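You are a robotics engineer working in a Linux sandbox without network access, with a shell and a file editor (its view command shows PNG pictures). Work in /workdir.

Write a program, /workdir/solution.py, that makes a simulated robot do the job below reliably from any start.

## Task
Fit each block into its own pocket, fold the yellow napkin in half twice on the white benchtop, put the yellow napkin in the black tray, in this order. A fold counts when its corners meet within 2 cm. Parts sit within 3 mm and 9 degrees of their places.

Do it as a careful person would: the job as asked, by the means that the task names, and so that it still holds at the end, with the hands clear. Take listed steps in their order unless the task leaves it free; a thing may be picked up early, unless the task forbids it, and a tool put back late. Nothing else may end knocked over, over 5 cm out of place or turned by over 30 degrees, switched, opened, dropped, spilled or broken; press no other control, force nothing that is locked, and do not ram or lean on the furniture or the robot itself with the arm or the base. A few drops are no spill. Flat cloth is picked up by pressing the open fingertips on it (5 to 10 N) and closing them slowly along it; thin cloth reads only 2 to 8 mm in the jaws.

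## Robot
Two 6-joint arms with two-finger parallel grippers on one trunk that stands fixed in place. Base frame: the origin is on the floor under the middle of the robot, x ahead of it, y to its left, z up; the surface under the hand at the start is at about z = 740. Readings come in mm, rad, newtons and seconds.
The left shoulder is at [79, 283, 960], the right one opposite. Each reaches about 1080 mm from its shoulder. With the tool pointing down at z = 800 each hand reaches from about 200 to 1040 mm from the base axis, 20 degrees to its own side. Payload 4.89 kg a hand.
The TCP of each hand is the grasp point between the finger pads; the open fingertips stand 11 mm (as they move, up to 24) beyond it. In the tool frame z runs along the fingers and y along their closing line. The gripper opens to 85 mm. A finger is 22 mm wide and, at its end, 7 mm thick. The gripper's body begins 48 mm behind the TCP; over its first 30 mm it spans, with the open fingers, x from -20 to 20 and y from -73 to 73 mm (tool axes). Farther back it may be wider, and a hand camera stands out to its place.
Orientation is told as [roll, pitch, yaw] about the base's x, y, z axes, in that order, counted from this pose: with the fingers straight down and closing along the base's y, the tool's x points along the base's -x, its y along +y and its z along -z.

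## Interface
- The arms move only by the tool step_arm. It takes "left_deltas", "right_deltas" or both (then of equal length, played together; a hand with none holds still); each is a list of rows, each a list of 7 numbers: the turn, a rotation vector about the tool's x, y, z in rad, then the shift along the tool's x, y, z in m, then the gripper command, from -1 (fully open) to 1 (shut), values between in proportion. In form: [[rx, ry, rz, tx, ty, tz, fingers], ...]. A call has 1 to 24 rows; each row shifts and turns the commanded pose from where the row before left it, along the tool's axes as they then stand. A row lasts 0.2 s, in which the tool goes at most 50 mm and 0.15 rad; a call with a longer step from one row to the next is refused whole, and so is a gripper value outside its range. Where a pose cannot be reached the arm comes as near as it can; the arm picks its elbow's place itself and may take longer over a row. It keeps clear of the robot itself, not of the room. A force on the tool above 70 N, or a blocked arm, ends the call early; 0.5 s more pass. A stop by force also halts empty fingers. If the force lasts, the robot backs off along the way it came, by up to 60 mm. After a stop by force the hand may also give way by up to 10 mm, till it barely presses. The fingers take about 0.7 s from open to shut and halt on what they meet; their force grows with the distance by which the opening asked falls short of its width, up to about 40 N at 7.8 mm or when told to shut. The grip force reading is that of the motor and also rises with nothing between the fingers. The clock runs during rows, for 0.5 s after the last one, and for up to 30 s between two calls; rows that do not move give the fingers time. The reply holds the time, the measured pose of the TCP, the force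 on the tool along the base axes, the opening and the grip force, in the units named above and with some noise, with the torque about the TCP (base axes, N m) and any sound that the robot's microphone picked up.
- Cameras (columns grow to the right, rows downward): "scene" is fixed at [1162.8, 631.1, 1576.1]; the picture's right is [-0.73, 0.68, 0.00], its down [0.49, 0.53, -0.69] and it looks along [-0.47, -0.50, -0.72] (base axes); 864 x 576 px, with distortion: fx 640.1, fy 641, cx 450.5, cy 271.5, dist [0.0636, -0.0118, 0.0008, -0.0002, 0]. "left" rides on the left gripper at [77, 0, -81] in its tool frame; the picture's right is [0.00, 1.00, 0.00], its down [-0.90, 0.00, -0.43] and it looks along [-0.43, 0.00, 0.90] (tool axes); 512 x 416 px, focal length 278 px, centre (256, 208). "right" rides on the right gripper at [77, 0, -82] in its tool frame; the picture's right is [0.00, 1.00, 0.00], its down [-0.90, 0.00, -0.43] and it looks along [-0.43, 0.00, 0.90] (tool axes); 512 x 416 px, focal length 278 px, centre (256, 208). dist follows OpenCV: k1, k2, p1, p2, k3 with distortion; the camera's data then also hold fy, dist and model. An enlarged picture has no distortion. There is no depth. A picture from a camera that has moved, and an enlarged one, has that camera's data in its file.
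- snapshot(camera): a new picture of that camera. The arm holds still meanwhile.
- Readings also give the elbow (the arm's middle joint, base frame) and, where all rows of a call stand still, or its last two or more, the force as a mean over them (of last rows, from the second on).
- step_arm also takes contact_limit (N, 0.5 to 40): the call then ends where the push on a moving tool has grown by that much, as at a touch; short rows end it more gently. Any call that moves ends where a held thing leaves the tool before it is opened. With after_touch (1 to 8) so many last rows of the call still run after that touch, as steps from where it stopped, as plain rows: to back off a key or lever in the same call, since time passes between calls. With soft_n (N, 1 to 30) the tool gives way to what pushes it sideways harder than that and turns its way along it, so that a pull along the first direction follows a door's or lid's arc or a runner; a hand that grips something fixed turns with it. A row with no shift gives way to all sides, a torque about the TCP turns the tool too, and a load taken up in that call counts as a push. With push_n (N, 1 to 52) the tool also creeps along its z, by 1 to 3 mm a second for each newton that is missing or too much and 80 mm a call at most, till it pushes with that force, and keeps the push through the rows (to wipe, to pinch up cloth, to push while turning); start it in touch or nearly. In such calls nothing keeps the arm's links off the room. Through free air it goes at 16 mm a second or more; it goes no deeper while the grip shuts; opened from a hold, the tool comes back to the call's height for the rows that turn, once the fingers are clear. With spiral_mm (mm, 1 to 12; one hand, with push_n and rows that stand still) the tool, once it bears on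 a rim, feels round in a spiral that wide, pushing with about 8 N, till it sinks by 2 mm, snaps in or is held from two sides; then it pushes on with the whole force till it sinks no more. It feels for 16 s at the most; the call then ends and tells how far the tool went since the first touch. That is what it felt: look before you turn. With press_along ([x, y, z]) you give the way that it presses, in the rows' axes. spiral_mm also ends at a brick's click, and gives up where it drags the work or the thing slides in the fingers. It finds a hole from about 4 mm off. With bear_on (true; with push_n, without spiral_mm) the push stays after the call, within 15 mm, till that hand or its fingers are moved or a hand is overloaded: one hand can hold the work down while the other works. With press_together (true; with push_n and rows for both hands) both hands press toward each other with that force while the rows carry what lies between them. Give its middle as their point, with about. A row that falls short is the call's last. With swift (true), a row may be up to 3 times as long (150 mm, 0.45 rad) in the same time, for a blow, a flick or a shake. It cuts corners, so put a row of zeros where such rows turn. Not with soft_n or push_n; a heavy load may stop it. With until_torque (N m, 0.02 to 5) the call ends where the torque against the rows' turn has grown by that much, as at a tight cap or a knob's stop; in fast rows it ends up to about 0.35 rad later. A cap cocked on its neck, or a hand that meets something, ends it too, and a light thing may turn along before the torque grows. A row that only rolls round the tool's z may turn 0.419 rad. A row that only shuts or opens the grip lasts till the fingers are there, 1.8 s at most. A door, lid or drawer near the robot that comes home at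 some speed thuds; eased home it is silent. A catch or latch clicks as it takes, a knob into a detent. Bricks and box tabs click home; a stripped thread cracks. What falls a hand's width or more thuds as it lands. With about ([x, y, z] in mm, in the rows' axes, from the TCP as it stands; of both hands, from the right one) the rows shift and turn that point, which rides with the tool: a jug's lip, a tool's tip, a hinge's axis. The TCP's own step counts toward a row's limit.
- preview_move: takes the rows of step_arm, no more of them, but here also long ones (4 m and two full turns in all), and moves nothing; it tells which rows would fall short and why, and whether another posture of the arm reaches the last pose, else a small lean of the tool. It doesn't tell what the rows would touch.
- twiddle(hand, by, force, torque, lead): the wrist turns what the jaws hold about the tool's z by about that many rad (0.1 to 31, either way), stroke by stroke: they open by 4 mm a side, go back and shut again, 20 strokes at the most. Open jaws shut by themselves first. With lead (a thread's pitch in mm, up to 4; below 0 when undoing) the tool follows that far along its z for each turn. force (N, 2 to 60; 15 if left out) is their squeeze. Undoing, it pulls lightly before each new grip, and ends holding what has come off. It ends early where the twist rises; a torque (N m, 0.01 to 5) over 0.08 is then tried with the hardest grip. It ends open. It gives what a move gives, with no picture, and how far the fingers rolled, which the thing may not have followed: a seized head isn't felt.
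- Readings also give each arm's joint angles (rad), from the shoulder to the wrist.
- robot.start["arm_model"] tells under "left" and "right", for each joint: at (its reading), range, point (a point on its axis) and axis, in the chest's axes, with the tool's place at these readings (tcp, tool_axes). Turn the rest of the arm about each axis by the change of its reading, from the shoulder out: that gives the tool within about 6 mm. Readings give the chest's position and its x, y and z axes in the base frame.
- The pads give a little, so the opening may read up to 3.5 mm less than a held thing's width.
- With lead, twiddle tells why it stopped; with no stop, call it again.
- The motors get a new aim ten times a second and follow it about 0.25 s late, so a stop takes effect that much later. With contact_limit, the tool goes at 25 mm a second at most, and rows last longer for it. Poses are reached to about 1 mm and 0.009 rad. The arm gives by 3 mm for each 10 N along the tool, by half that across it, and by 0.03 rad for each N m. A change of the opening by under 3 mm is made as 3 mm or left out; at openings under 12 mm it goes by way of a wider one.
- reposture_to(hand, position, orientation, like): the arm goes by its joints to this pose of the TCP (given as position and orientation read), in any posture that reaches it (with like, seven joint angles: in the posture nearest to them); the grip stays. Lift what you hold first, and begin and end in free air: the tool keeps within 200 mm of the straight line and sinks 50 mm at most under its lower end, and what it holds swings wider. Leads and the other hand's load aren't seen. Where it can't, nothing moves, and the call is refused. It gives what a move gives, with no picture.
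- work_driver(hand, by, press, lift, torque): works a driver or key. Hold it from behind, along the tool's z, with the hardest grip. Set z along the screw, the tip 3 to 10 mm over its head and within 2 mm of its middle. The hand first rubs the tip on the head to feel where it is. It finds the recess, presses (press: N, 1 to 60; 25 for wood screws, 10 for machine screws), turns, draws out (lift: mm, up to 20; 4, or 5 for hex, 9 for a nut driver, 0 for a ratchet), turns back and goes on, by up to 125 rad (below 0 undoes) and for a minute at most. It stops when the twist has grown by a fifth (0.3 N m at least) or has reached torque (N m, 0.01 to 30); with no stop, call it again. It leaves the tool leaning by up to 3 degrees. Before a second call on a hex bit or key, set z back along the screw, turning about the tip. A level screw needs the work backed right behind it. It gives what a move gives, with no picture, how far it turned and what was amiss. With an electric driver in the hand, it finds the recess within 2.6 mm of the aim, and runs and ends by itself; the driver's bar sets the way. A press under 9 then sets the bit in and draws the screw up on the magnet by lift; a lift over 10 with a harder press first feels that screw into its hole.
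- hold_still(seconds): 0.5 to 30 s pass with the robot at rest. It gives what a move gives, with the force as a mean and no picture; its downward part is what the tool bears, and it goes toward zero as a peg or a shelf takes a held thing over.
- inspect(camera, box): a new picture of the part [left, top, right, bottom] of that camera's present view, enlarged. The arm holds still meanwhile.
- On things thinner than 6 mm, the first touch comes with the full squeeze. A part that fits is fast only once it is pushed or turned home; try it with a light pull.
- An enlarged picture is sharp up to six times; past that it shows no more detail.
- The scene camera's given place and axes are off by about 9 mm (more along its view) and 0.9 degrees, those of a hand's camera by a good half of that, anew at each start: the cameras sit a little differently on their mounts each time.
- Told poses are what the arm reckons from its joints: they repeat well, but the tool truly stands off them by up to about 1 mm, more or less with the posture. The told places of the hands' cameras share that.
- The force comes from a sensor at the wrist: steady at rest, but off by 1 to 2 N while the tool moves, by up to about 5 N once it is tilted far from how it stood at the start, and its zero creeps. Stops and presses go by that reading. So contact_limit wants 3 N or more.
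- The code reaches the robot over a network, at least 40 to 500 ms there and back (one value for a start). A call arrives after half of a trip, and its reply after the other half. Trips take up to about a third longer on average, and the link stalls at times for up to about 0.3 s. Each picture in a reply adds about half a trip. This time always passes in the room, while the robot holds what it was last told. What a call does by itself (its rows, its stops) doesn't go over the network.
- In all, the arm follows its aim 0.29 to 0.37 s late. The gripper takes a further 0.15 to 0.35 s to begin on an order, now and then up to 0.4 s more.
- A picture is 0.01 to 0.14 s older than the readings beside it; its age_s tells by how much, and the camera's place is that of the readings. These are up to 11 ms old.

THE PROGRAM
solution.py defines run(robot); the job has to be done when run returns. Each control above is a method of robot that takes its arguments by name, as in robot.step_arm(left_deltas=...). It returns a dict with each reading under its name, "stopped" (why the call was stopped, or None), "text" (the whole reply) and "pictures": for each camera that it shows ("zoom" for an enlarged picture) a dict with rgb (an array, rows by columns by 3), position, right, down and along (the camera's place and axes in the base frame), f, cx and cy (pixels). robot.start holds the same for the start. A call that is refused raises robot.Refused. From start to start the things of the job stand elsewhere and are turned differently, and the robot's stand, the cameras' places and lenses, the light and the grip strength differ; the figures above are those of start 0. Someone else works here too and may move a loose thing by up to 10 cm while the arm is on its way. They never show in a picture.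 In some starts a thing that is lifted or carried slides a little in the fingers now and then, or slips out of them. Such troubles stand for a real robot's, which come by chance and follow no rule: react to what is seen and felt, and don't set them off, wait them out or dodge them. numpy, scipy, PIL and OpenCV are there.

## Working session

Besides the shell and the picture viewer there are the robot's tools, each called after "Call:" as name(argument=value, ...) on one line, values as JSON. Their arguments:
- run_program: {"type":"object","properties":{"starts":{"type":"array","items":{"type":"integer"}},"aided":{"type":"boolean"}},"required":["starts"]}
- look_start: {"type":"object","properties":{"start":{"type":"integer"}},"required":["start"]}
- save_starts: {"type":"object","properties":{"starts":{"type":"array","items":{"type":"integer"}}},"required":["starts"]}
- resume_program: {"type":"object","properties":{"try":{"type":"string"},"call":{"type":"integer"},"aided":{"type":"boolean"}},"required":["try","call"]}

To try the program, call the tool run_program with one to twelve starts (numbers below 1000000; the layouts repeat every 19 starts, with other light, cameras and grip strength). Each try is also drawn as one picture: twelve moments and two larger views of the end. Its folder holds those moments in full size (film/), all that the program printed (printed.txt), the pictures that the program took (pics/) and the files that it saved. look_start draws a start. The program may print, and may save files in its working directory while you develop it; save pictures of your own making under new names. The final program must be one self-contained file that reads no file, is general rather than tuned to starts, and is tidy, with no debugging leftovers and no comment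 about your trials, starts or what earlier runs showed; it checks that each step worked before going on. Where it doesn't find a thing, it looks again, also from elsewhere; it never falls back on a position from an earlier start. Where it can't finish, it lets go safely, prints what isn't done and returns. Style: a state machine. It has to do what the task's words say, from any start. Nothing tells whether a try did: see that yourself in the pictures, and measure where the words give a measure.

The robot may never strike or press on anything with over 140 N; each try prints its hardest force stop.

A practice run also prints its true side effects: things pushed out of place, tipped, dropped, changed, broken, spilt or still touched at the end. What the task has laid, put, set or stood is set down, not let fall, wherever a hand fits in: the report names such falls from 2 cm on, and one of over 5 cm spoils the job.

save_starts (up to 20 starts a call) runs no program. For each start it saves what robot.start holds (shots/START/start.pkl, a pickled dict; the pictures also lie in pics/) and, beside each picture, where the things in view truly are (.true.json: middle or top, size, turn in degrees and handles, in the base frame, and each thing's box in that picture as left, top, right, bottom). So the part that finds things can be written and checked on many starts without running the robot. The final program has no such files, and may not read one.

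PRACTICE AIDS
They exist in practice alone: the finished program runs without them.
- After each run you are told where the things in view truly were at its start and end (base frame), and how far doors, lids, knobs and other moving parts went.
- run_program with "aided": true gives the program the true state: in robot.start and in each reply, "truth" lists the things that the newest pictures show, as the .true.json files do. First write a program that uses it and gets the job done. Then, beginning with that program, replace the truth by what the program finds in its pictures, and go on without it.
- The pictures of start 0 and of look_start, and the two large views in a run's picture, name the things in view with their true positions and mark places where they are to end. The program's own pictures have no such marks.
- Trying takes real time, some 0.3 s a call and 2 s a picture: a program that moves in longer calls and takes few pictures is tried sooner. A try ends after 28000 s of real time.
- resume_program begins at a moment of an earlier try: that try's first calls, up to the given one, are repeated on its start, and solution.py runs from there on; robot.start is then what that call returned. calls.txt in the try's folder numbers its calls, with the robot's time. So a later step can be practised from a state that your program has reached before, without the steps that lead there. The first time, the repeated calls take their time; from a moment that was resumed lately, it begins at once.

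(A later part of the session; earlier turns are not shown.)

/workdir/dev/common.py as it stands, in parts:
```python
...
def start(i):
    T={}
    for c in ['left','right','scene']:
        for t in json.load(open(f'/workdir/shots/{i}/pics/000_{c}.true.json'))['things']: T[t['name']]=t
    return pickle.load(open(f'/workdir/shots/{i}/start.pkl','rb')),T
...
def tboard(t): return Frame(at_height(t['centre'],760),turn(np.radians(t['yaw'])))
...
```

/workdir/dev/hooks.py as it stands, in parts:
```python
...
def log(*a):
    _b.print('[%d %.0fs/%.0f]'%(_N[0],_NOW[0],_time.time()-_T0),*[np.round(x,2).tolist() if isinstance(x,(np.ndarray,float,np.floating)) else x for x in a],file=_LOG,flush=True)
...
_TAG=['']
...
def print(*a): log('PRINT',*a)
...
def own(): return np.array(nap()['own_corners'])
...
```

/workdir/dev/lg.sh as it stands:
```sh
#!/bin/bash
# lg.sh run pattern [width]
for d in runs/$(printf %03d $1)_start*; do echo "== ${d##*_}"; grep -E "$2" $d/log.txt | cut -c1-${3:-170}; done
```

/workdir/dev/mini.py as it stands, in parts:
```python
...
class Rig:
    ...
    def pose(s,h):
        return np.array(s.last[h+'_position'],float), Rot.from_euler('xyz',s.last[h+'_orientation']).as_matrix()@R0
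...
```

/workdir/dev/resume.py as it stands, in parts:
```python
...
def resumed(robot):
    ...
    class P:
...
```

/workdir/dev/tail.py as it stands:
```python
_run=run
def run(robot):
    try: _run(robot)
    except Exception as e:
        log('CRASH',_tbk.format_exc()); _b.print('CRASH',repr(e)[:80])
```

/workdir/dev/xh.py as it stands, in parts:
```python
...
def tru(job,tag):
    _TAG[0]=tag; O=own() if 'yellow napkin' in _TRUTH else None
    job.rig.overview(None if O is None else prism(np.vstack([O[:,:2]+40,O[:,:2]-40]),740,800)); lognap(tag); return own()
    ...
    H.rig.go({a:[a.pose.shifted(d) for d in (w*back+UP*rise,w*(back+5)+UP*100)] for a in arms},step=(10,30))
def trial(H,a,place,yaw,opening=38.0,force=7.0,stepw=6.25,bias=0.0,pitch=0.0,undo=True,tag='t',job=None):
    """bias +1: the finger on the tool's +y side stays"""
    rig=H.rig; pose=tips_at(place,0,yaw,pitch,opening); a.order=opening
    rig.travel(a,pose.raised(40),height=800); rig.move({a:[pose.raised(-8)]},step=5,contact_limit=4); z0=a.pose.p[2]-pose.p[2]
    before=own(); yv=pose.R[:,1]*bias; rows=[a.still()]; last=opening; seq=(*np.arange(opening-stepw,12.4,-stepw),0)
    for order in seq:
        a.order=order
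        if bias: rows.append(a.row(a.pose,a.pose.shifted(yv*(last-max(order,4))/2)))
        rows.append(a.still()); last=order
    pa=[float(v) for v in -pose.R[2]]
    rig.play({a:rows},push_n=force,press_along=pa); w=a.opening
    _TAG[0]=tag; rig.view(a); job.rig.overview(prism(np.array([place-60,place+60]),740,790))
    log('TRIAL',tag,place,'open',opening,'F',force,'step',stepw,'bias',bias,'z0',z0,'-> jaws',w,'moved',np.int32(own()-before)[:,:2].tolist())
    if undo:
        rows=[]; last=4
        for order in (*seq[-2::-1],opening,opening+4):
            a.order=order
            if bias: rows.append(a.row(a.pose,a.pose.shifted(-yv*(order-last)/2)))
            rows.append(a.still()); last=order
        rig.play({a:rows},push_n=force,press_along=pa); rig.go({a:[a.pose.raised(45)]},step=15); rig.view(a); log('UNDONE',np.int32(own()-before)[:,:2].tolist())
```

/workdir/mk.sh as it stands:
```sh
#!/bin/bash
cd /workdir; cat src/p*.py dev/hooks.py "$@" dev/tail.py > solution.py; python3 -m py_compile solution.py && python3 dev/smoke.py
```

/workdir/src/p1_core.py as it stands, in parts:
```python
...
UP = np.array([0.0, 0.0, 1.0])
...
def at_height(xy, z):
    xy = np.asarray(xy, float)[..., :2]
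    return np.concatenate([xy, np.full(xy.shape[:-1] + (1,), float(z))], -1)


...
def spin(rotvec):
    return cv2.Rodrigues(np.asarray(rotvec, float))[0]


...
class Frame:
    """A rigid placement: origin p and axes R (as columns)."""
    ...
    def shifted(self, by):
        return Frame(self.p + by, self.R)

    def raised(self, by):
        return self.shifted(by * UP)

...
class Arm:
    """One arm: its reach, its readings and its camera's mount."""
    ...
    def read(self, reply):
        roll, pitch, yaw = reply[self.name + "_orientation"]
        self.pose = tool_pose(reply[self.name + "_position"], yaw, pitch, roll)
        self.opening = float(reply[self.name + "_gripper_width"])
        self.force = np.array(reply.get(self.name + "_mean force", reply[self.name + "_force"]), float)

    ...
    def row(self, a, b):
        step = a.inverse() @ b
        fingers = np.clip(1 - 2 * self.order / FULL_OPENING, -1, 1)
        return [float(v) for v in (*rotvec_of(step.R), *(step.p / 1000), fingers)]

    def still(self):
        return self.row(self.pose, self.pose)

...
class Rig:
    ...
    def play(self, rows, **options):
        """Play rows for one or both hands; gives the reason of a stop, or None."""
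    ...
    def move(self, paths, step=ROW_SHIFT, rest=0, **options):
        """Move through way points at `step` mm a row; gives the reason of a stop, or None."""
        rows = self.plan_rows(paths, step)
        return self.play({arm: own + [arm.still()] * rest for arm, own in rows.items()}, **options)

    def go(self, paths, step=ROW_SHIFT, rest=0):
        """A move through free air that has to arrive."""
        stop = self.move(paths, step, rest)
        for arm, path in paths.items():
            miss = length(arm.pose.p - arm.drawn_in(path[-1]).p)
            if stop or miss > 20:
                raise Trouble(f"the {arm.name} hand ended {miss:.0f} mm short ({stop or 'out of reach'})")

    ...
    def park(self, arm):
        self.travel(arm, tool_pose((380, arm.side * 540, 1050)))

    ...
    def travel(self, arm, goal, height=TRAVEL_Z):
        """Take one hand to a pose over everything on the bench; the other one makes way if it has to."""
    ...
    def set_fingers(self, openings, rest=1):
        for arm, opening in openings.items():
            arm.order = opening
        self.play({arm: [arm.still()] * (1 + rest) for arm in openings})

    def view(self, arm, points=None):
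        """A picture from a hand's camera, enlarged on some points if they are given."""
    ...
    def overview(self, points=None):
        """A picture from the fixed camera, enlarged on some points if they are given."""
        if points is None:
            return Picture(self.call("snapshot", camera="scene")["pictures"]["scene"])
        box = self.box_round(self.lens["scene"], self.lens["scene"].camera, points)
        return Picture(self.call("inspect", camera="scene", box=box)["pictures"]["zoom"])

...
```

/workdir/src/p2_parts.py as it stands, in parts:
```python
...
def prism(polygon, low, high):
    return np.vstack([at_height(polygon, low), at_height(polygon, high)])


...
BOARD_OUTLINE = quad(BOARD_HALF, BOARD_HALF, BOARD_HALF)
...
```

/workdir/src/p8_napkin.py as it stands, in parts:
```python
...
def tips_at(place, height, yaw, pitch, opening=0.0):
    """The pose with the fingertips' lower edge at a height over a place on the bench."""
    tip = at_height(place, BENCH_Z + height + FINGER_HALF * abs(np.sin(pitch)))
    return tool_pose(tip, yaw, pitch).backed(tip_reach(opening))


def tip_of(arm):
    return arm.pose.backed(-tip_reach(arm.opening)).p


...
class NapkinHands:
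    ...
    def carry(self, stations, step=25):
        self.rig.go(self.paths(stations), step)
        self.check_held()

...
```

View /workdir/v/a.png

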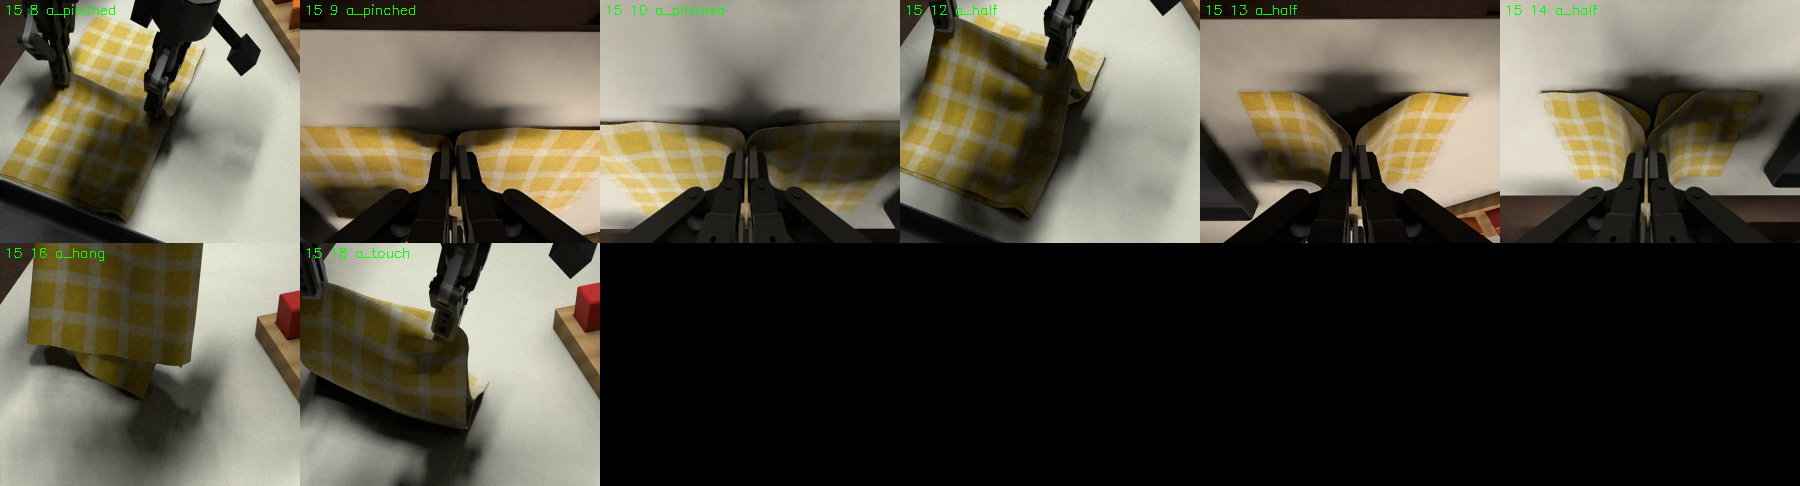

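```bash
cd /workdir; tail -22 runs/015_start15/log.txt | grep -v "^  \|^    " | cut -c1-520; python3 dev/sh.py 2 700 15_15 12,14 x
```

```text
[18 569s/132]   pic scene a_touch
[18 569s/132] NAP a_touch [[799, -15, 741], [755, -21, 749], [760, -52, 741], [799, -45, 750]] open 0.18 top 858.0
[19 571s/148]   step_arm 24  l p[647.4, -127.8, 859.2] a[-0.035, -0.227, 0.188] f[0.9, 2.3, -0.6] w3.7 r p[784.2, -126.5, 858.4] a[2.407, -0.215, -0.201] f[-0.5, -0.1, 0.8] w1.9 right hand out of reach, approached as far as the arm can: row 6 (row 6: the arm would meet the other arm; short by 1.0 mm and 0.07 rad)
[20 572s/157]   step_arm 24  l p[647.5, -127.6, 859.0] a[-0.035, -0.227, 0.188] f[0.5, 1.2, -0.5] w3.7 r p[784.3, -126.5, 858.3] a[2.408, -0.215, -0.201] f[-0.5, -0.3, 0.9] w1.9 right hand out of reach, approached as far as the arm can: row 1 (row 1: the arm would meet the other arm; short by 3.0 mm and 0.14 rad)
[21 573s/166]   step_arm 1  l p[646.3, -136.2, 854.2] a[-0.029, -0.244, 0.169] f[-0.9, 1.5, 0.1] w3.7 r p[778.8, -132.5, 856.2] a[2.408, -0.215, -0.202] f[0.0, -0.3, 0.7] w1.9
[21 573s/166] CRASH Traceback (most recent call last):
<run_path>.Trouble: the left hand ended 143 mm short (out of reach)
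```

View /workdir/v/a.png

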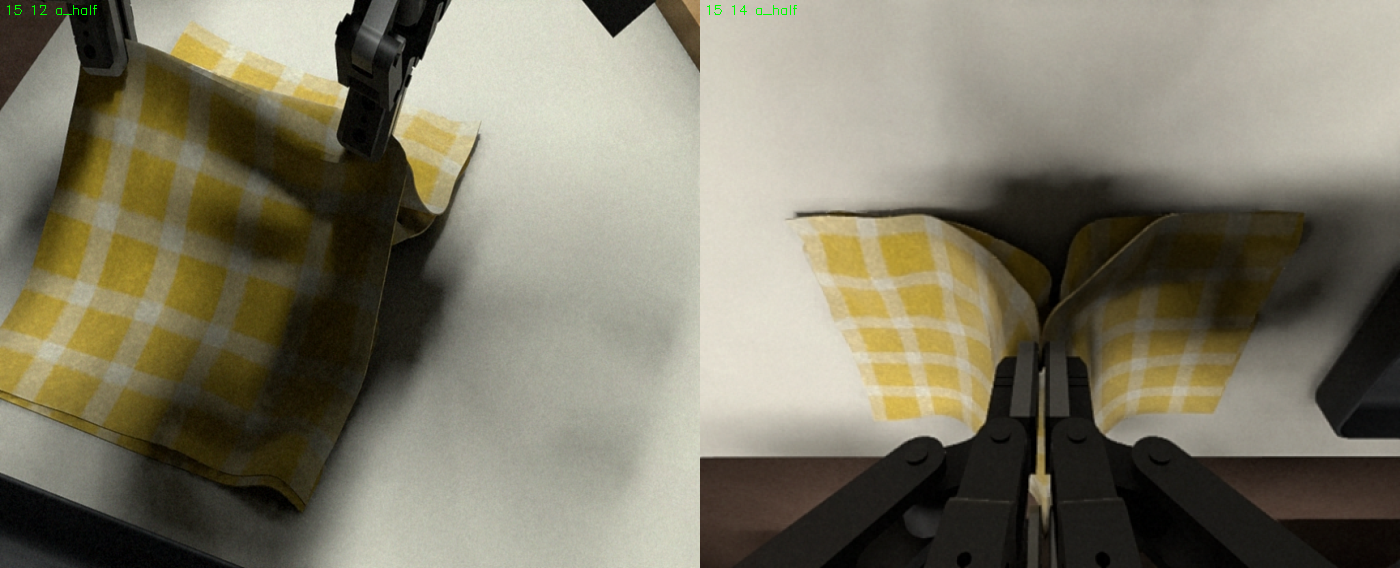

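```bash
cd /workdir; python3 - <<'E'
s=open('dev/xh.py').read()
s=s.replace("undo=True,tag='t',job=None)","undo=True,tag='t',job=None,final=0,lift=0)")
s=s.replace("seq=(*np.arange(opening-stepw,12.4,-stepw),0)","seq=(*np.arange(opening-stepw,12.4,-stepw),final)")
s=s.replace("""    _TAG[0]=tag; rig.view(a); job.rig.overview(prism(np.array([place-60,place+60]),740,790))
""","""    _TAG[0]=tag; low=a.pose
    if lift:
        st=rig.move({a:[a.pose.raised(lift)]},step=12,rest=3); w=(w,a.opening,bool(st))
    t=tip_of(a); rig.view(a,np.array([t+d for d in ((0,50,5),(0,-50,5),(0,0,-lift-10))]))
    if lift: rig.move({a:[low]},step=12)
""")
open('dev/xh.py','w').write(s)
E
cat > dev/x1.py <<'E'
def run(robot):
    job=resumed(robot); H=job.napkin_hands; rig=job.rig; L,R=rig.arms
    O=tru(job,'begin'); rig.park(L)
    for i,(y,inset,kw) in enumerate([(-184,13,dict(opening=60,stepw=6.7,force=15)),(-120,13,dict(force=15,stepw=3.2)),(-215,13,dict(opening=60,stepw=6.7,force=8)),
            (-150,13,dict(force=15,final=4)),(-184,25,dict(opening=60,stepw=6.7,force=15)),(-130,13,dict(opening=80,stepw=6.7,force=12))]):
        O=own(); P=O[:,:2]; edge=np.interp(y,[P[2:,1].mean(),P[0,1]],[P[2:,0].mean(),P[0,0]])
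        trial(H,R,np.array([edge-inset,y]),np.pi,job=job,tag='t%d'%i,lift=55,**kw)
E
./mk.sh dev/resume.py dev/xh.py dev/x1.py | tail -3
```

```text
smoke ok
```

Call:
resume_program(try="011_start15", call=296, aided=true)

```text
start 15: the program ran to its end; ended at 568 s after 15 calls; force stops 0; side effects: none; picture: runs/016_start15/film.png
truly, at the start (base frame, mm): block board middle [955.0, 77.0, 750.0], turned 40.0 degrees; square block middle [925.0, 253.0, 761.0], turned 166.0 degrees; round block middle [708.0, 32.0, 761.0], turned -103.0 degrees; hexagonal block middle [652.0, -49.0, 761.0], turned -45.0 degrees; triangular block middle [817.0, 362.0, 761.0], turned 133.0 degrees; oblong block middle [677.0, 112.0, 761.0], turned -30.0 degrees; half-round block middle [810.0, 13.0, 761.0], turned -86.0 degrees; pentagonal block middle [741.0, 303.0, 761.0], turned 18.0 degrees; oval block middle [792.0, 108.0, 761.0], turned -159.0 degrees; trapezoid block middle [647.0, 395.0, 761.0], turned -75.0 degrees; yellow napkin middle [818.0, -199.0, 760.0], its own corners [[808.0, -108.0, 741.0], [742.0, -179.0, 741.0], [819.0, -292.0, 741.0], [905.0, -139.0, 741.0]], 27% lying open; white benchtop top [925.0, -150.0, 740.0], turned -90.0 degrees; kit tray top [770.0, -485.0, 744.0], turned -90.0 degrees; black tray middle [770.0, -485.0, 755.0], turned -90.0 degrees
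truly, at the end (base frame, mm): block board middle [955.0, 77.0, 750.0], turned 40.0 degrees; square block middle [877.0, 84.0, 768.0], turned 129.0 degrees; round block middle [919.0, 119.0, 768.0], turned -95.0 degrees; hexagonal block middle [962.0, 155.0, 768.0], turned -21.0 degrees; triangular block middle [910.0, 37.0, 768.0], turned 160.0 degrees; oblong block middle [955.0, 77.0, 768.0], turned 39.0 degrees; half-round block middle [997.0, 114.0, 768.0], turned 40.0 degrees; pentagonal block middle [948.0, 0.0, 768.0], turned -33.0 degrees; oval block middle [990.0, 34.0, 768.0], turned -141.0 degrees; trapezoid block middle [1034.0, 69.0, 768.0], turned 40.0 degrees; yellow napkin middle [730.0, -181.0, 743.0], its own corners [[816.0, -29.0, 748.0], [791.0, -38.0, 741.0], [806.0, -347.0, 741.0], [814.0, -325.0, 741.0]], 49% lying open; white benchtop top [925.0, -150.0, 740.0], turned -90.0 degrees; kit tray top [770.0, -485.0, 744.0], turned -90.0 degrees; black tray middle [770.0, -485.0, 755.0], turned -90.0 degrees
CRASH Trouble('the right hand ended 11 mm short (stopped in row 3 (right hand): the he
```

```bash
cd /workdir; dev/lg.sh 16 "TRIAL|UNDONE|CRASH|Trouble" 200; python3 dev/sh.py 4 400 16_15 t x
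```

```text
== start15
[9 563s/63] TRIAL t0 [785.5, -184.0] open 60 F 15 step 6.7 bias 0.0 z0 3.88 -> jaws (10.4, 10.0, False) moved [[28, -35], [16, -21], [18, 25], [24, 43]]
[11 568s/84] CRASH Traceback (most recent call last):
    rig.play({a:rows},push_n=force,press_along=pa); rig.go({a:[a.pose.raised(45)]},step=15); rig.view(a); log('UNDONE',np.int32(own()-before)[:,:2].tolist())
    raise Trouble(f"the {arm.name} hand ended {miss:.0f} mm short ({stop or 'out of reach'})")
<run_path>.Trouble: the right hand ended 11 mm short (stopped in row 3 (right hand): the held thing left the tool; the commanded pose is now the measured one)
```

View /workdir/v/a.png

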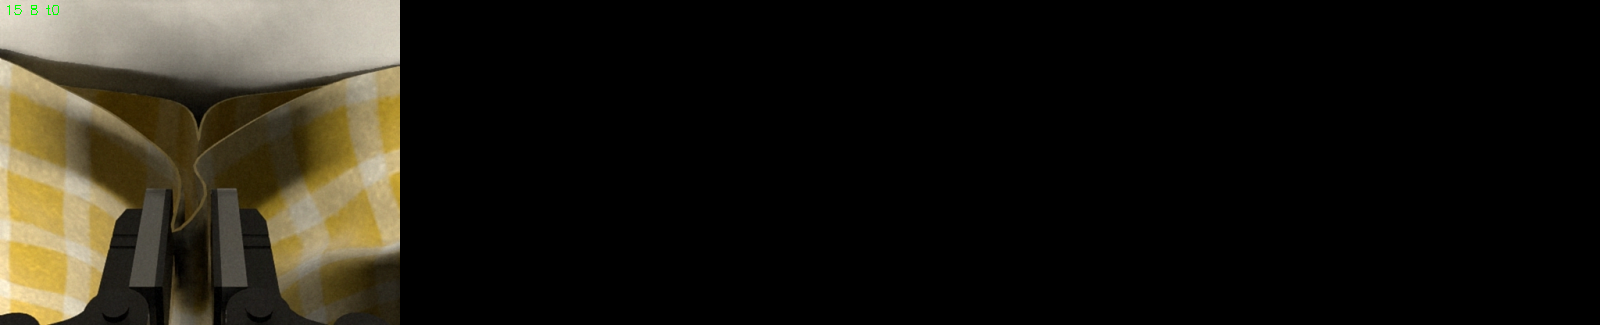

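```bash
cd /workdir; python3 - <<'E'
s=open('dev/xh.py').read()
s=s.replace("rig.go({a:[a.pose.raised(45)]},step=15); rig.view(a);","up=a.pose.raised(45); rig.move({a:[up]},step=15) and rig.move({a:[up]},step=15); rig.view(a);")
open('dev/xh.py','w').write(s)
E
cat > dev/x1.py <<'E'
def run(robot):
    job=resumed(robot); H=job.napkin_hands; rig=job.rig; L,R=rig.arms
    O=tru(job,'begin'); rig.park(L)
    for i,(y,inset,kw) in enumerate([(-184,13,dict(force=15,stepw=3.2)),(-130,13,dict(force=15,final=4)),(-215,13,dict(opening=50,stepw=6.2,force=10)),
            (-155,22,dict(opening=50,stepw=6.2,force=15)),(-190,13,dict(opening=28,stepw=5,force=15)),(-130,13,dict(opening=70,stepw=7,force=12))]):
        O=own(); P=O[:,:2]; edge=np.interp(y,[P[2:,1].mean(),P[0,1]],[P[2:,0].mean(),P[0,0]])
        trial(H,R,np.array([edge-inset,y]),np.pi,job=job,tag='t%d'%i,lift=55,**kw)
E
./mk.sh dev/resume.py dev/xh.py dev/x1.py | tail -3
```

```text
smoke ok
```

Call:
resume_program(try="011_start15", call=296, aided=true)

```text
start 15: the program ran to its end; ended at 668 s after 62 calls; force stops 0; side effects: none; picture: runs/017_start15/film.png
truly, at the start (base frame, mm): block board middle [955.0, 77.0, 750.0], turned 40.0 degrees; square block middle [925.0, 253.0, 761.0], turned 166.0 degrees; round block middle [708.0, 32.0, 761.0], turned -103.0 degrees; hexagonal block middle [652.0, -49.0, 761.0], turned -45.0 degrees; triangular block middle [817.0, 362.0, 761.0], turned 133.0 degrees; oblong block middle [677.0, 112.0, 761.0], turned -30.0 degrees; half-round block middle [810.0, 13.0, 761.0], turned -86.0 degrees; pentagonal block middle [741.0, 303.0, 761.0], turned 18.0 degrees; oval block middle [792.0, 108.0, 761.0], turned -159.0 degrees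; trapezoid block middle [647.0, 395.0, 761.0], turned -75.0 degrees; yellow napkin middle [818.0, -199.0, 760.0], its own corners [[808.0, -108.0, 741.0], [742.0, -179.0, 741.0], [819.0, -292.0, 741.0], [905.0, -139.0, 741.0]], 27% lying open; white benchtop top [925.0, -150.0, 740.0], turned -90.0 degrees; kit tray top [770.0, -485.0, 744.0], turned -90.0 degrees; black tray middle [770.0, -485.0, 755.0], turned -90.0 degrees
truly, at the end (base frame, mm): block board middle [955.0, 77.0, 750.0], turned 40.0 degrees; square block middle [877.0, 84.0, 768.0], turned 129.0 degrees; round block middle [919.0, 119.0, 768.0], turned -95.0 degrees; hexagonal block middle [962.0, 155.0, 768.0], turned -21.0 degrees; triangular block middle [910.0, 37.0, 768.0], turned 160.0 degrees; oblong block middle [955.0, 77.0, 768.0], turned 39.0 degrees; half-round block middle [997.0, 114.0, 768.0], turned 40.0 degrees; pentagonal block middle [948.0, 0.0, 768.0], turned -33.0 degrees; oval block middle [990.0, 34.0, 768.0], turned -141.0 degrees; trapezoid block middle [1034.0, 69.0, 768.0], turned 40.0 degrees; yellow napkin middle [749.0, -190.0, 745.0], its own corners [[852.0, -68.0, 745.0], [809.0, -58.0, 741.0], [836.0, -332.0, 741.0], [844.0, -297.0, 741.0]], 46% lying open; white benchtop top [925.0, -150.0, 740.0], turned -90.0 degrees; kit tray top [770.0, -485.0, 744.0], turned -90.0 degrees; black tray middle [770.0, -485.0, 755.0], turned -90.0 degrees
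```

```bash
cd /workdir; dev/lg.sh 17 "TRIAL|UNDONE|CRASH|Trouble" 200; python3 dev/sh.py 4 400 17_15 t x
```

```text
== start15
[9 563s/66] TRIAL t0 [785.5, -184.0] open 38.0 F 15 step 3.2 bias 0.0 z0 3.9 -> jaws (1.5, 1.5, False) moved [[26, -31], [4, -4], [9, 6], [18, 27]]
[12 568s/82] UNDONE [[26, -28], [4, -1], [8, 6], [18, 25]]
[18 579s/112] TRIAL t1 [807.42, -130.0] open 38.0 F 15 step 6.25 bias 0.0 z0 3.8 -> jaws (4.1, 1.9, False) moved [[16, -20], [9, -7], [0, 0], [2, 4]]
[21 584s/125] UNDONE [[12, -6], [6, 1], [1, 0], [3, 4]]
[27 602s/183] TRIAL t2 [809.85, -215.0] open 50 F 10 step 6.2 bias 0.0 z0 3.7 -> jaws (3.3, 3.3, False) moved [[18, -30], [20, -29], [37, 44], [27, 57]]
[30 606s/199] UNDONE [[14, -24], [17, -23], [28, 16], [24, 25]]
[36 623s/245] TRIAL t3 [824.41, -155.0] open 50 F 15 step 6.2 bias 0.0 z0 3.3 -> jaws (4.1, 1.5, False) moved [[5, -27], [7, -15], [0, 0], [0, 0]]
[40 629s/259] UNDONE [[1, -3], [0, 0], [0, -1], [1, -2]]
[46 639s/272] TRIAL t4 [832.73, -190.0] open 28 F 15 step 5 bias 0.0 z0 1.61 -> jaws (0.0, 0.0, True) moved [[0, 0], [0, 0], [0, 0], [0, 0]]
[49 643s/278] UNDONE [[0, 0], [0, 0], [0, 0], [0, 0]]
[55 661s/313] TRIAL t5 [835.5, -130.0] open 70 F 12 step 7 bias 0.0 z0 2.82 -> jaws (1.5, 1.5, False) moved [[3, -26], [7, -22], [0, 0], [0, 0]]
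[58 668s/332] UNDONE [[1, 7], [0, 1], [0, -1], [0, 0]]
```

View /workdir/v/a.png

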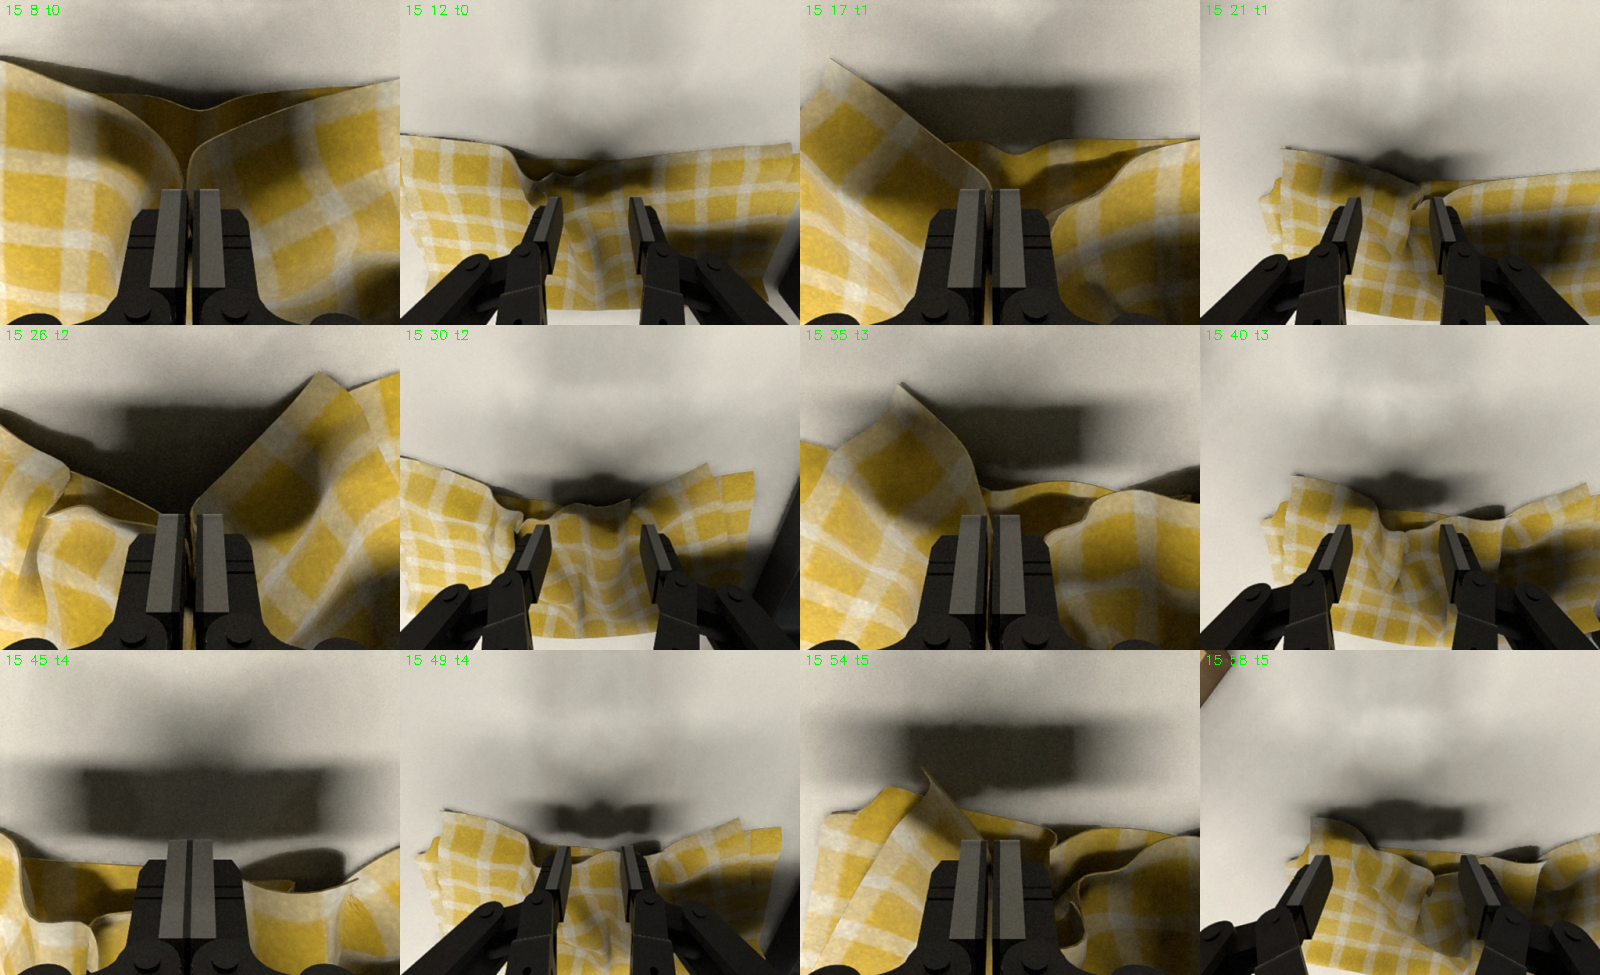

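```bash
cd /workdir
cat > dev/w2.py <<'E'
exec(open('dev/common.py').read())
for i in range(19):
    s,T=start(i); tr=T['kit tray']['top']; b=T['block board']; B=tboard(b).carry(at_height(BOARD_OUTLINE,0))[:,:2]
    print(i,'front',round(tr[0]-195),'tray y',round(tr[1]),'board',np.int32(b['centre'][:2]),'min x',int(B[:,0].min()),'min y',int(B[:,1].min()),'base',Arm('right',s).base.round(), T['white benchtop'].get('size'))
print(T['white benchtop'])
E
python3 dev/w2.py; ls runs/017_start15/film | head -20
```

```text
0 front 575 tray y -335 board [870 206] min x 768 min y 104 base [  60. -420.  960.] [1280.0, 690.0]
00_538s.png
01_540s.png
02_540s.png
03_570s.png
04_570s.png
05_600s.png
06_600s.png
07_634s.png
08_634s.png
09_668s.png
10_668s.png
11_668s.pngTraceback (most recent call last):
  File "/workdir/dev/w2.py", line 4, in <module>
    print(i,'front',round(tr[0]-195),'tray y',round(tr[1]),'board',np.int32(b['centre'][:2]),'min x',int(B[:,0].min()),'min y',int(B[:,1].min()),'base',Arm('right',s).base.round(), T['white benchtop'].get('size'))
                                                                                                                                                                                     ~^^^^^^^^^^^^^^^^^^
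KeyError: 'white benchtop'
```

View /workdir/runs/017_start15/film.png

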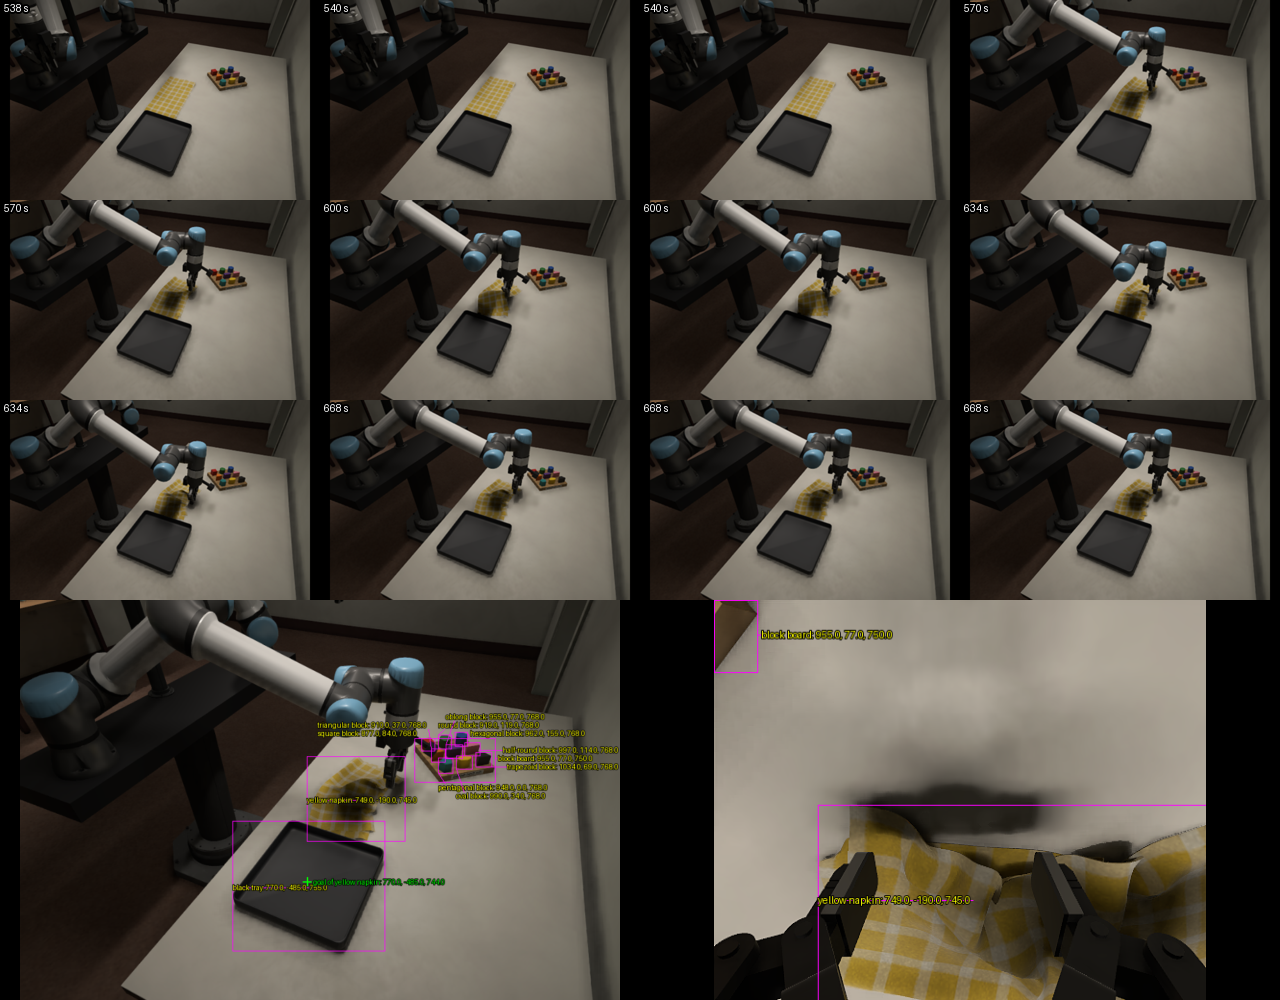

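```bash
cd /workdir; sed -i "s/, T\['white benchtop'\].get('size'))/)/; s/^print(T.*//; s/,'base',Arm('right',s).base.round()//" dev/w2.py; python3 dev/w2.py; python3 - <<'E'
exec(open('/workdir/dev/common.py').read())
a=Arm('right',start(0)[0]); print(a.upper,a.fore,a.offset,a.wrist,a.hand_length,a.twist_limit); print(start(0)[0]['arm_model']['right']['range'])
E
```

```text
0 front 575 tray y -335 board [870 206] min x 768 min y 104
1 front 425 tray y -385 board [864 245] min x 749 min y 130
2 front 475 tray y -335 board [846 208] min x 743 min y 105
3 front 475 tray y -485 board [728 160] min x 636 min y 68
4 front 425 tray y -335 board [885 152] min x 796 min y 63
5 front 225 tray y -435 board [712 170] min x 626 min y 84
6 front 525 tray y -335 board [874 238] min x 761 min y 125
7 front 475 tray y -385 board [807 142] min x 708 min y 43
8 front 275 tray y -485 board [607 133] min x 518 min y 44
9 front 425 tray y -335 board [846 225] min x 737 min y 116
10 front 425 tray y -285 board [824 242] min x 735 min y 153
11 front 575 tray y -335 board [1011  255] min x 911 min y 155
12 front 475 tray y -485 board [888 245] min x 777 min y 134
13 front 375 tray y -335 board [714 231] min x 601 min y 118
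14 front 575 tray y -485 board [858 168] min x 771 min y 81
15 front 575 tray y -485 board [955  77] min x 836 min y -41
16 front 575 tray y -385 board [984 212] min x 883 min y 111
17 front 475 tray y -435 board [875 127] min x 780 min y 32
18 front 475 tray y -435 board [813 282] min x 694 min y 163
424.9777861805111 391.91798854515434 134.02400617709077 99.95875999999998 242.02681999999996 3.05433
[[-2.96706, 2.96706], [-1.65806, 1.95477], [0.0, 0.0], [0.03491, 2.86234], [-1.15192, 4.76475], [-2.96706, 2.96706], [-3.05433, 3.05433]]
```

```bash
cd /workdir
cat >> dev/xh.py <<'E'
def plough(H,a,edge,inward,yaw,deep=35,gap=6,thick=2.6,force=8,stepw=6.25,job=None,tag='p',lift=40,mid=True,undo=True,pitch=0.0):
    """edge: point on the hem; the inner pad stays deep inside it"""
    rig=H.rig; inw=at_height(inward,0); opening=deep+gap; inner=at_height(edge,740)+inw*deep; axis=np.cross(inw,UP)
    def at(o):
        p=tips_at((inner-inw*o/2)[:2],0,yaw,pitch,opening); roll=np.arctan(thick/(max(o,13)+7))
        return Frame(inner,spin(roll*axis))@p.shifted(-inner)
    pose=at(opening).raised(thick); a.order=opening; before=own(); _TAG[0]=tag
    rig.travel(a,pose.raised(30),height=800); rig.move({a:[pose.raised(-8)]},step=5,contact_limit=4); z0=a.pose.p[2]-pose.p[2]
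    pa=[float(v) for v in -pose.R[2]]; seq=(opening,*np.linspace(opening,13,int(round((opening-13)/stepw))+1)[1:],0); rows=[a.still()]
    def see():
        t=tip_of(a); rig.view(a,np.array([t+45*inw,t-45*inw,t+UP*30,t-UP*20]))
    for k,(o1,o2) in enumerate(zip(seq,seq[1:])):
        a.order=o2; rows+=[a.row(at(o1),at(max(o2,5))),a.still()]
        if mid and k in (1,3):
            rig.play({a:rows},push_n=force,press_along=pa); rows=[]; see()
    rig.play({a:rows},push_n=force,press_along=pa); w=a.opening; low=a.pose; see(); m=np.int32(own()-before).tolist()
    st=None
    if lift:
        st=rig.move({a:[a.pose.raised(lift).shifted(inw*20)]},step=12,rest=2); see()
    log('TRIAL',tag,edge,'deep',deep,'t',thick,'F',force,'z0',z0,'-> jaws',w,a.opening,bool(st),'moved',m,'lifted',np.int32(own()[:,2]-740).tolist())
    if undo:
        rig.move({a:[low.raised(2)]},step=12); rig.set_fingers({a:38}); up=a.pose.raised(45); rig.move({a:[up]},step=15) and rig.move({a:[up]},step=15); see()
E
cat > dev/x1.py <<'E'
def run(robot):
    job=resumed(robot); H=job.napkin_hands; rig=job.rig; L,R=rig.arms
    O=tru(job,'begin'); rig.park(L)
    plough(H,R,np.array([799,-335.]),(-1,0),np.pi/2,job=job,tag='p0')
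    O=own(); plough(H,R,O[0,:2]+(0,-17),(-1,0),-np.pi/2,job=job,tag='p1',thick=4)
    O=own(); plough(H,R,np.array([800,-184.]),(-1,0),np.pi/2,job=job,tag='p2',deep=28,gap=10)
E
./mk.sh dev/resume.py dev/xh.py dev/x1.py | tail -3
```

```text
smoke ok
```

Call:
resume_program(try="011_start15", call=296, aided=true)

```text
start 15: the program ran to its end; ended at 608 s after 50 calls; force stops 0; side effects: none; picture: runs/018_start15/film.png
truly, at the start (base frame, mm): block board middle [955.0, 77.0, 750.0], turned 40.0 degrees; square block middle [925.0, 253.0, 761.0], turned 166.0 degrees; round block middle [708.0, 32.0, 761.0], turned -103.0 degrees; hexagonal block middle [652.0, -49.0, 761.0], turned -45.0 degrees; triangular block middle [817.0, 362.0, 761.0], turned 133.0 degrees; oblong block middle [677.0, 112.0, 761.0], turned -30.0 degrees; half-round block middle [810.0, 13.0, 761.0], turned -86.0 degrees; pentagonal block middle [741.0, 303.0, 761.0], turned 18.0 degrees; oval block middle [792.0, 108.0, 761.0], turned -159.0 degrees; trapezoid block middle [647.0, 395.0, 761.0], turned -75.0 degrees; yellow napkin middle [818.0, -199.0, 760.0], its own corners [[808.0, -108.0, 741.0], [742.0, -179.0, 741.0], [819.0, -292.0, 741.0], [905.0, -139.0, 741.0]], 27% lying open; white benchtop top [925.0, -150.0, 740.0], turned -90.0 degrees; kit tray top [770.0, -485.0, 744.0], turned -90.0 degrees; black tray middle [770.0, -485.0, 755.0], turned -90.0 degrees
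truly, at the end (base frame, mm): block board middle [955.0, 77.0, 750.0], turned 40.0 degrees; square block middle [877.0, 84.0, 768.0], turned 129.0 degrees; round block middle [919.0, 119.0, 768.0], turned -95.0 degrees; hexagonal block middle [962.0, 155.0, 768.0], turned -21.0 degrees; triangular block middle [910.0, 37.0, 768.0], turned 160.0 degrees; oblong block middle [955.0, 77.0, 768.0], turned 39.0 degrees; half-round block middle [997.0, 114.0, 768.0], turned 40.0 degrees; pentagonal block middle [948.0, 0.0, 768.0], turned -33.0 degrees; oval block middle [990.0, 34.0, 768.0], turned -141.0 degrees; trapezoid block middle [1034.0, 69.0, 768.0], turned 40.0 degrees; yellow napkin middle [718.0, -187.0, 743.0], its own corners [[796.0, -33.0, 753.0], [786.0, -45.0, 741.0], [747.0, -333.0, 746.0], [784.0, -346.0, 743.0]], 48% lying open; white benchtop top [925.0, -150.0, 740.0], turned -90.0 degrees; kit tray top [770.0, -485.0, 744.0], turned -90.0 degrees; black tray middle [770.0, -485.0, 755.0], turned -90.0 degrees
```

```bash
cd /workdir; dev/lg.sh 18 "TRIAL|UNDONE|CRASH|Trouble" 240; python3 dev/sh.py 5 380 18_15 p x
```

```text
== start15
[12 559s/49] TRIAL p0 [799.0, -335.0] deep 35 t 2.6 F 8 z0 1.76 -> jaws 4.1 3.3 False moved [[0, -2, -1], [0, -2, 0], [-32, 3, -1], [-31, 1, 0]] lifted [4, 1, 22, 38]
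[27 581s/112] TRIAL p1 [801.0, -41.0] deep 35 t 4 F 8 z0 1.5 -> jaws 3.0 1.9 False moved [[-31, -3, 3], [-29, 3, -1], [1, 1, -1], [2, 1, 0]] lifted [46, 1, 7, 2]
[42 603s/179] TRIAL p2 [800.0, -184.0] deep 28 t 2.6 F 8 z0 1.63 -> jaws 1.5 1.5 False moved [[15, -9, -3], [1, -1, 0], [0, 1, 0], [1, 1, -2]] lifted [8, 1, 5, 1]
```

View /workdir/v/a.png

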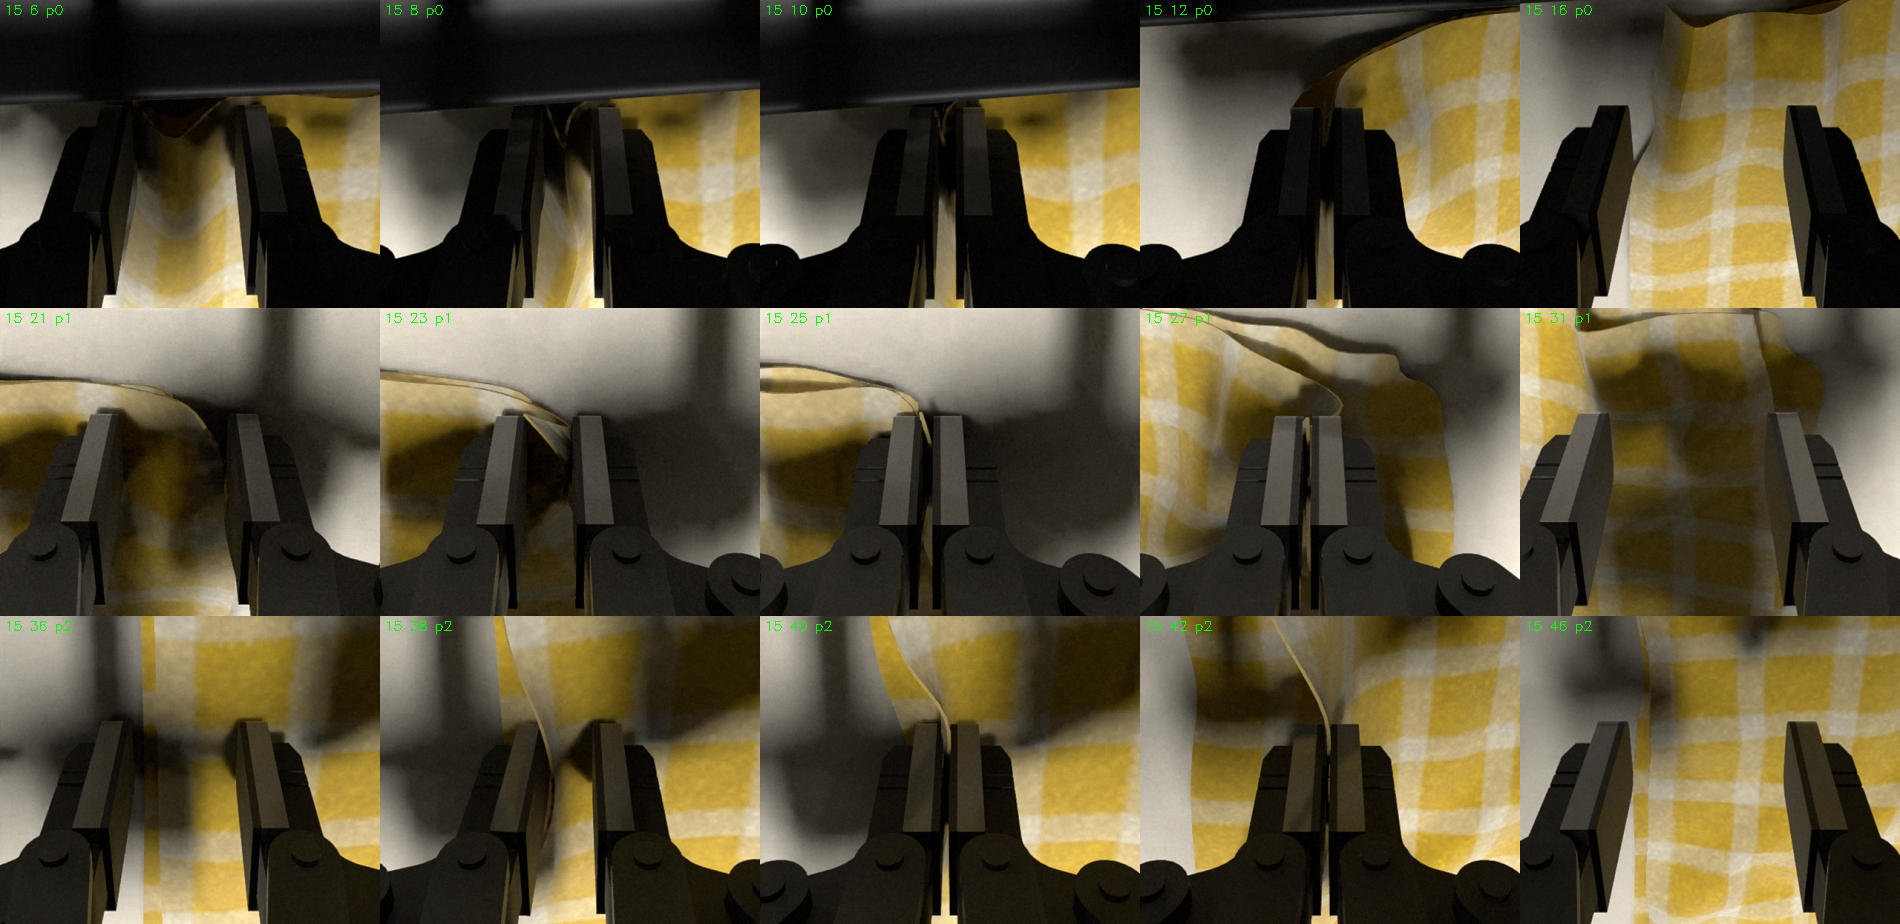

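```bash
cd /workdir; python3 - <<'E'
s=open('dev/xh.py').read()
s=s.replace("""    st=None
    if lift:
        st=rig.move({a:[a.pose.raised(lift).shifted(inw*20)]},step=12,rest=2); see()
""","""    st=None
    rig.move({a:[a.pose.raised(3)]},step=3,rest=6); w=(w,a.opening,np.int32(own()[:,2]-740).tolist(),float(rig.reply[a.name+'_grip_force']))
    if lift:
        st=rig.move({a:[a.pose.raised(lift).shifted(inw*20)]},step=8,rest=2); see(); w=(w,np.int32(own()[:,2]-740).tolist())
        st=rig.move({a:[a.pose.raised(lift).shifted(inw*30)]},step=8,rest=2); see()
""")
open('dev/xh.py','w').write(s)
E
cat > dev/x1.py <<'E'
def run(robot):
    job=resumed(robot); H=job.napkin_hands; rig=job.rig; L,R=rig.arms
    O=tru(job,'begin'); rig.park(L)
    plough(H,R,np.array([799,-333.]),(-1,0),np.pi/2,job=job,tag='p0',deep=55,thick=3.3,mid=False)
    O=own(); plough(H,R,O[0,:2]+(0,-30),(-1,0),-np.pi/2,job=job,tag='p1',thick=3.3,deep=55,mid=False)
E
./mk.sh dev/resume.py dev/xh.py dev/x1.py | tail -3
```

```text
smoke ok
```

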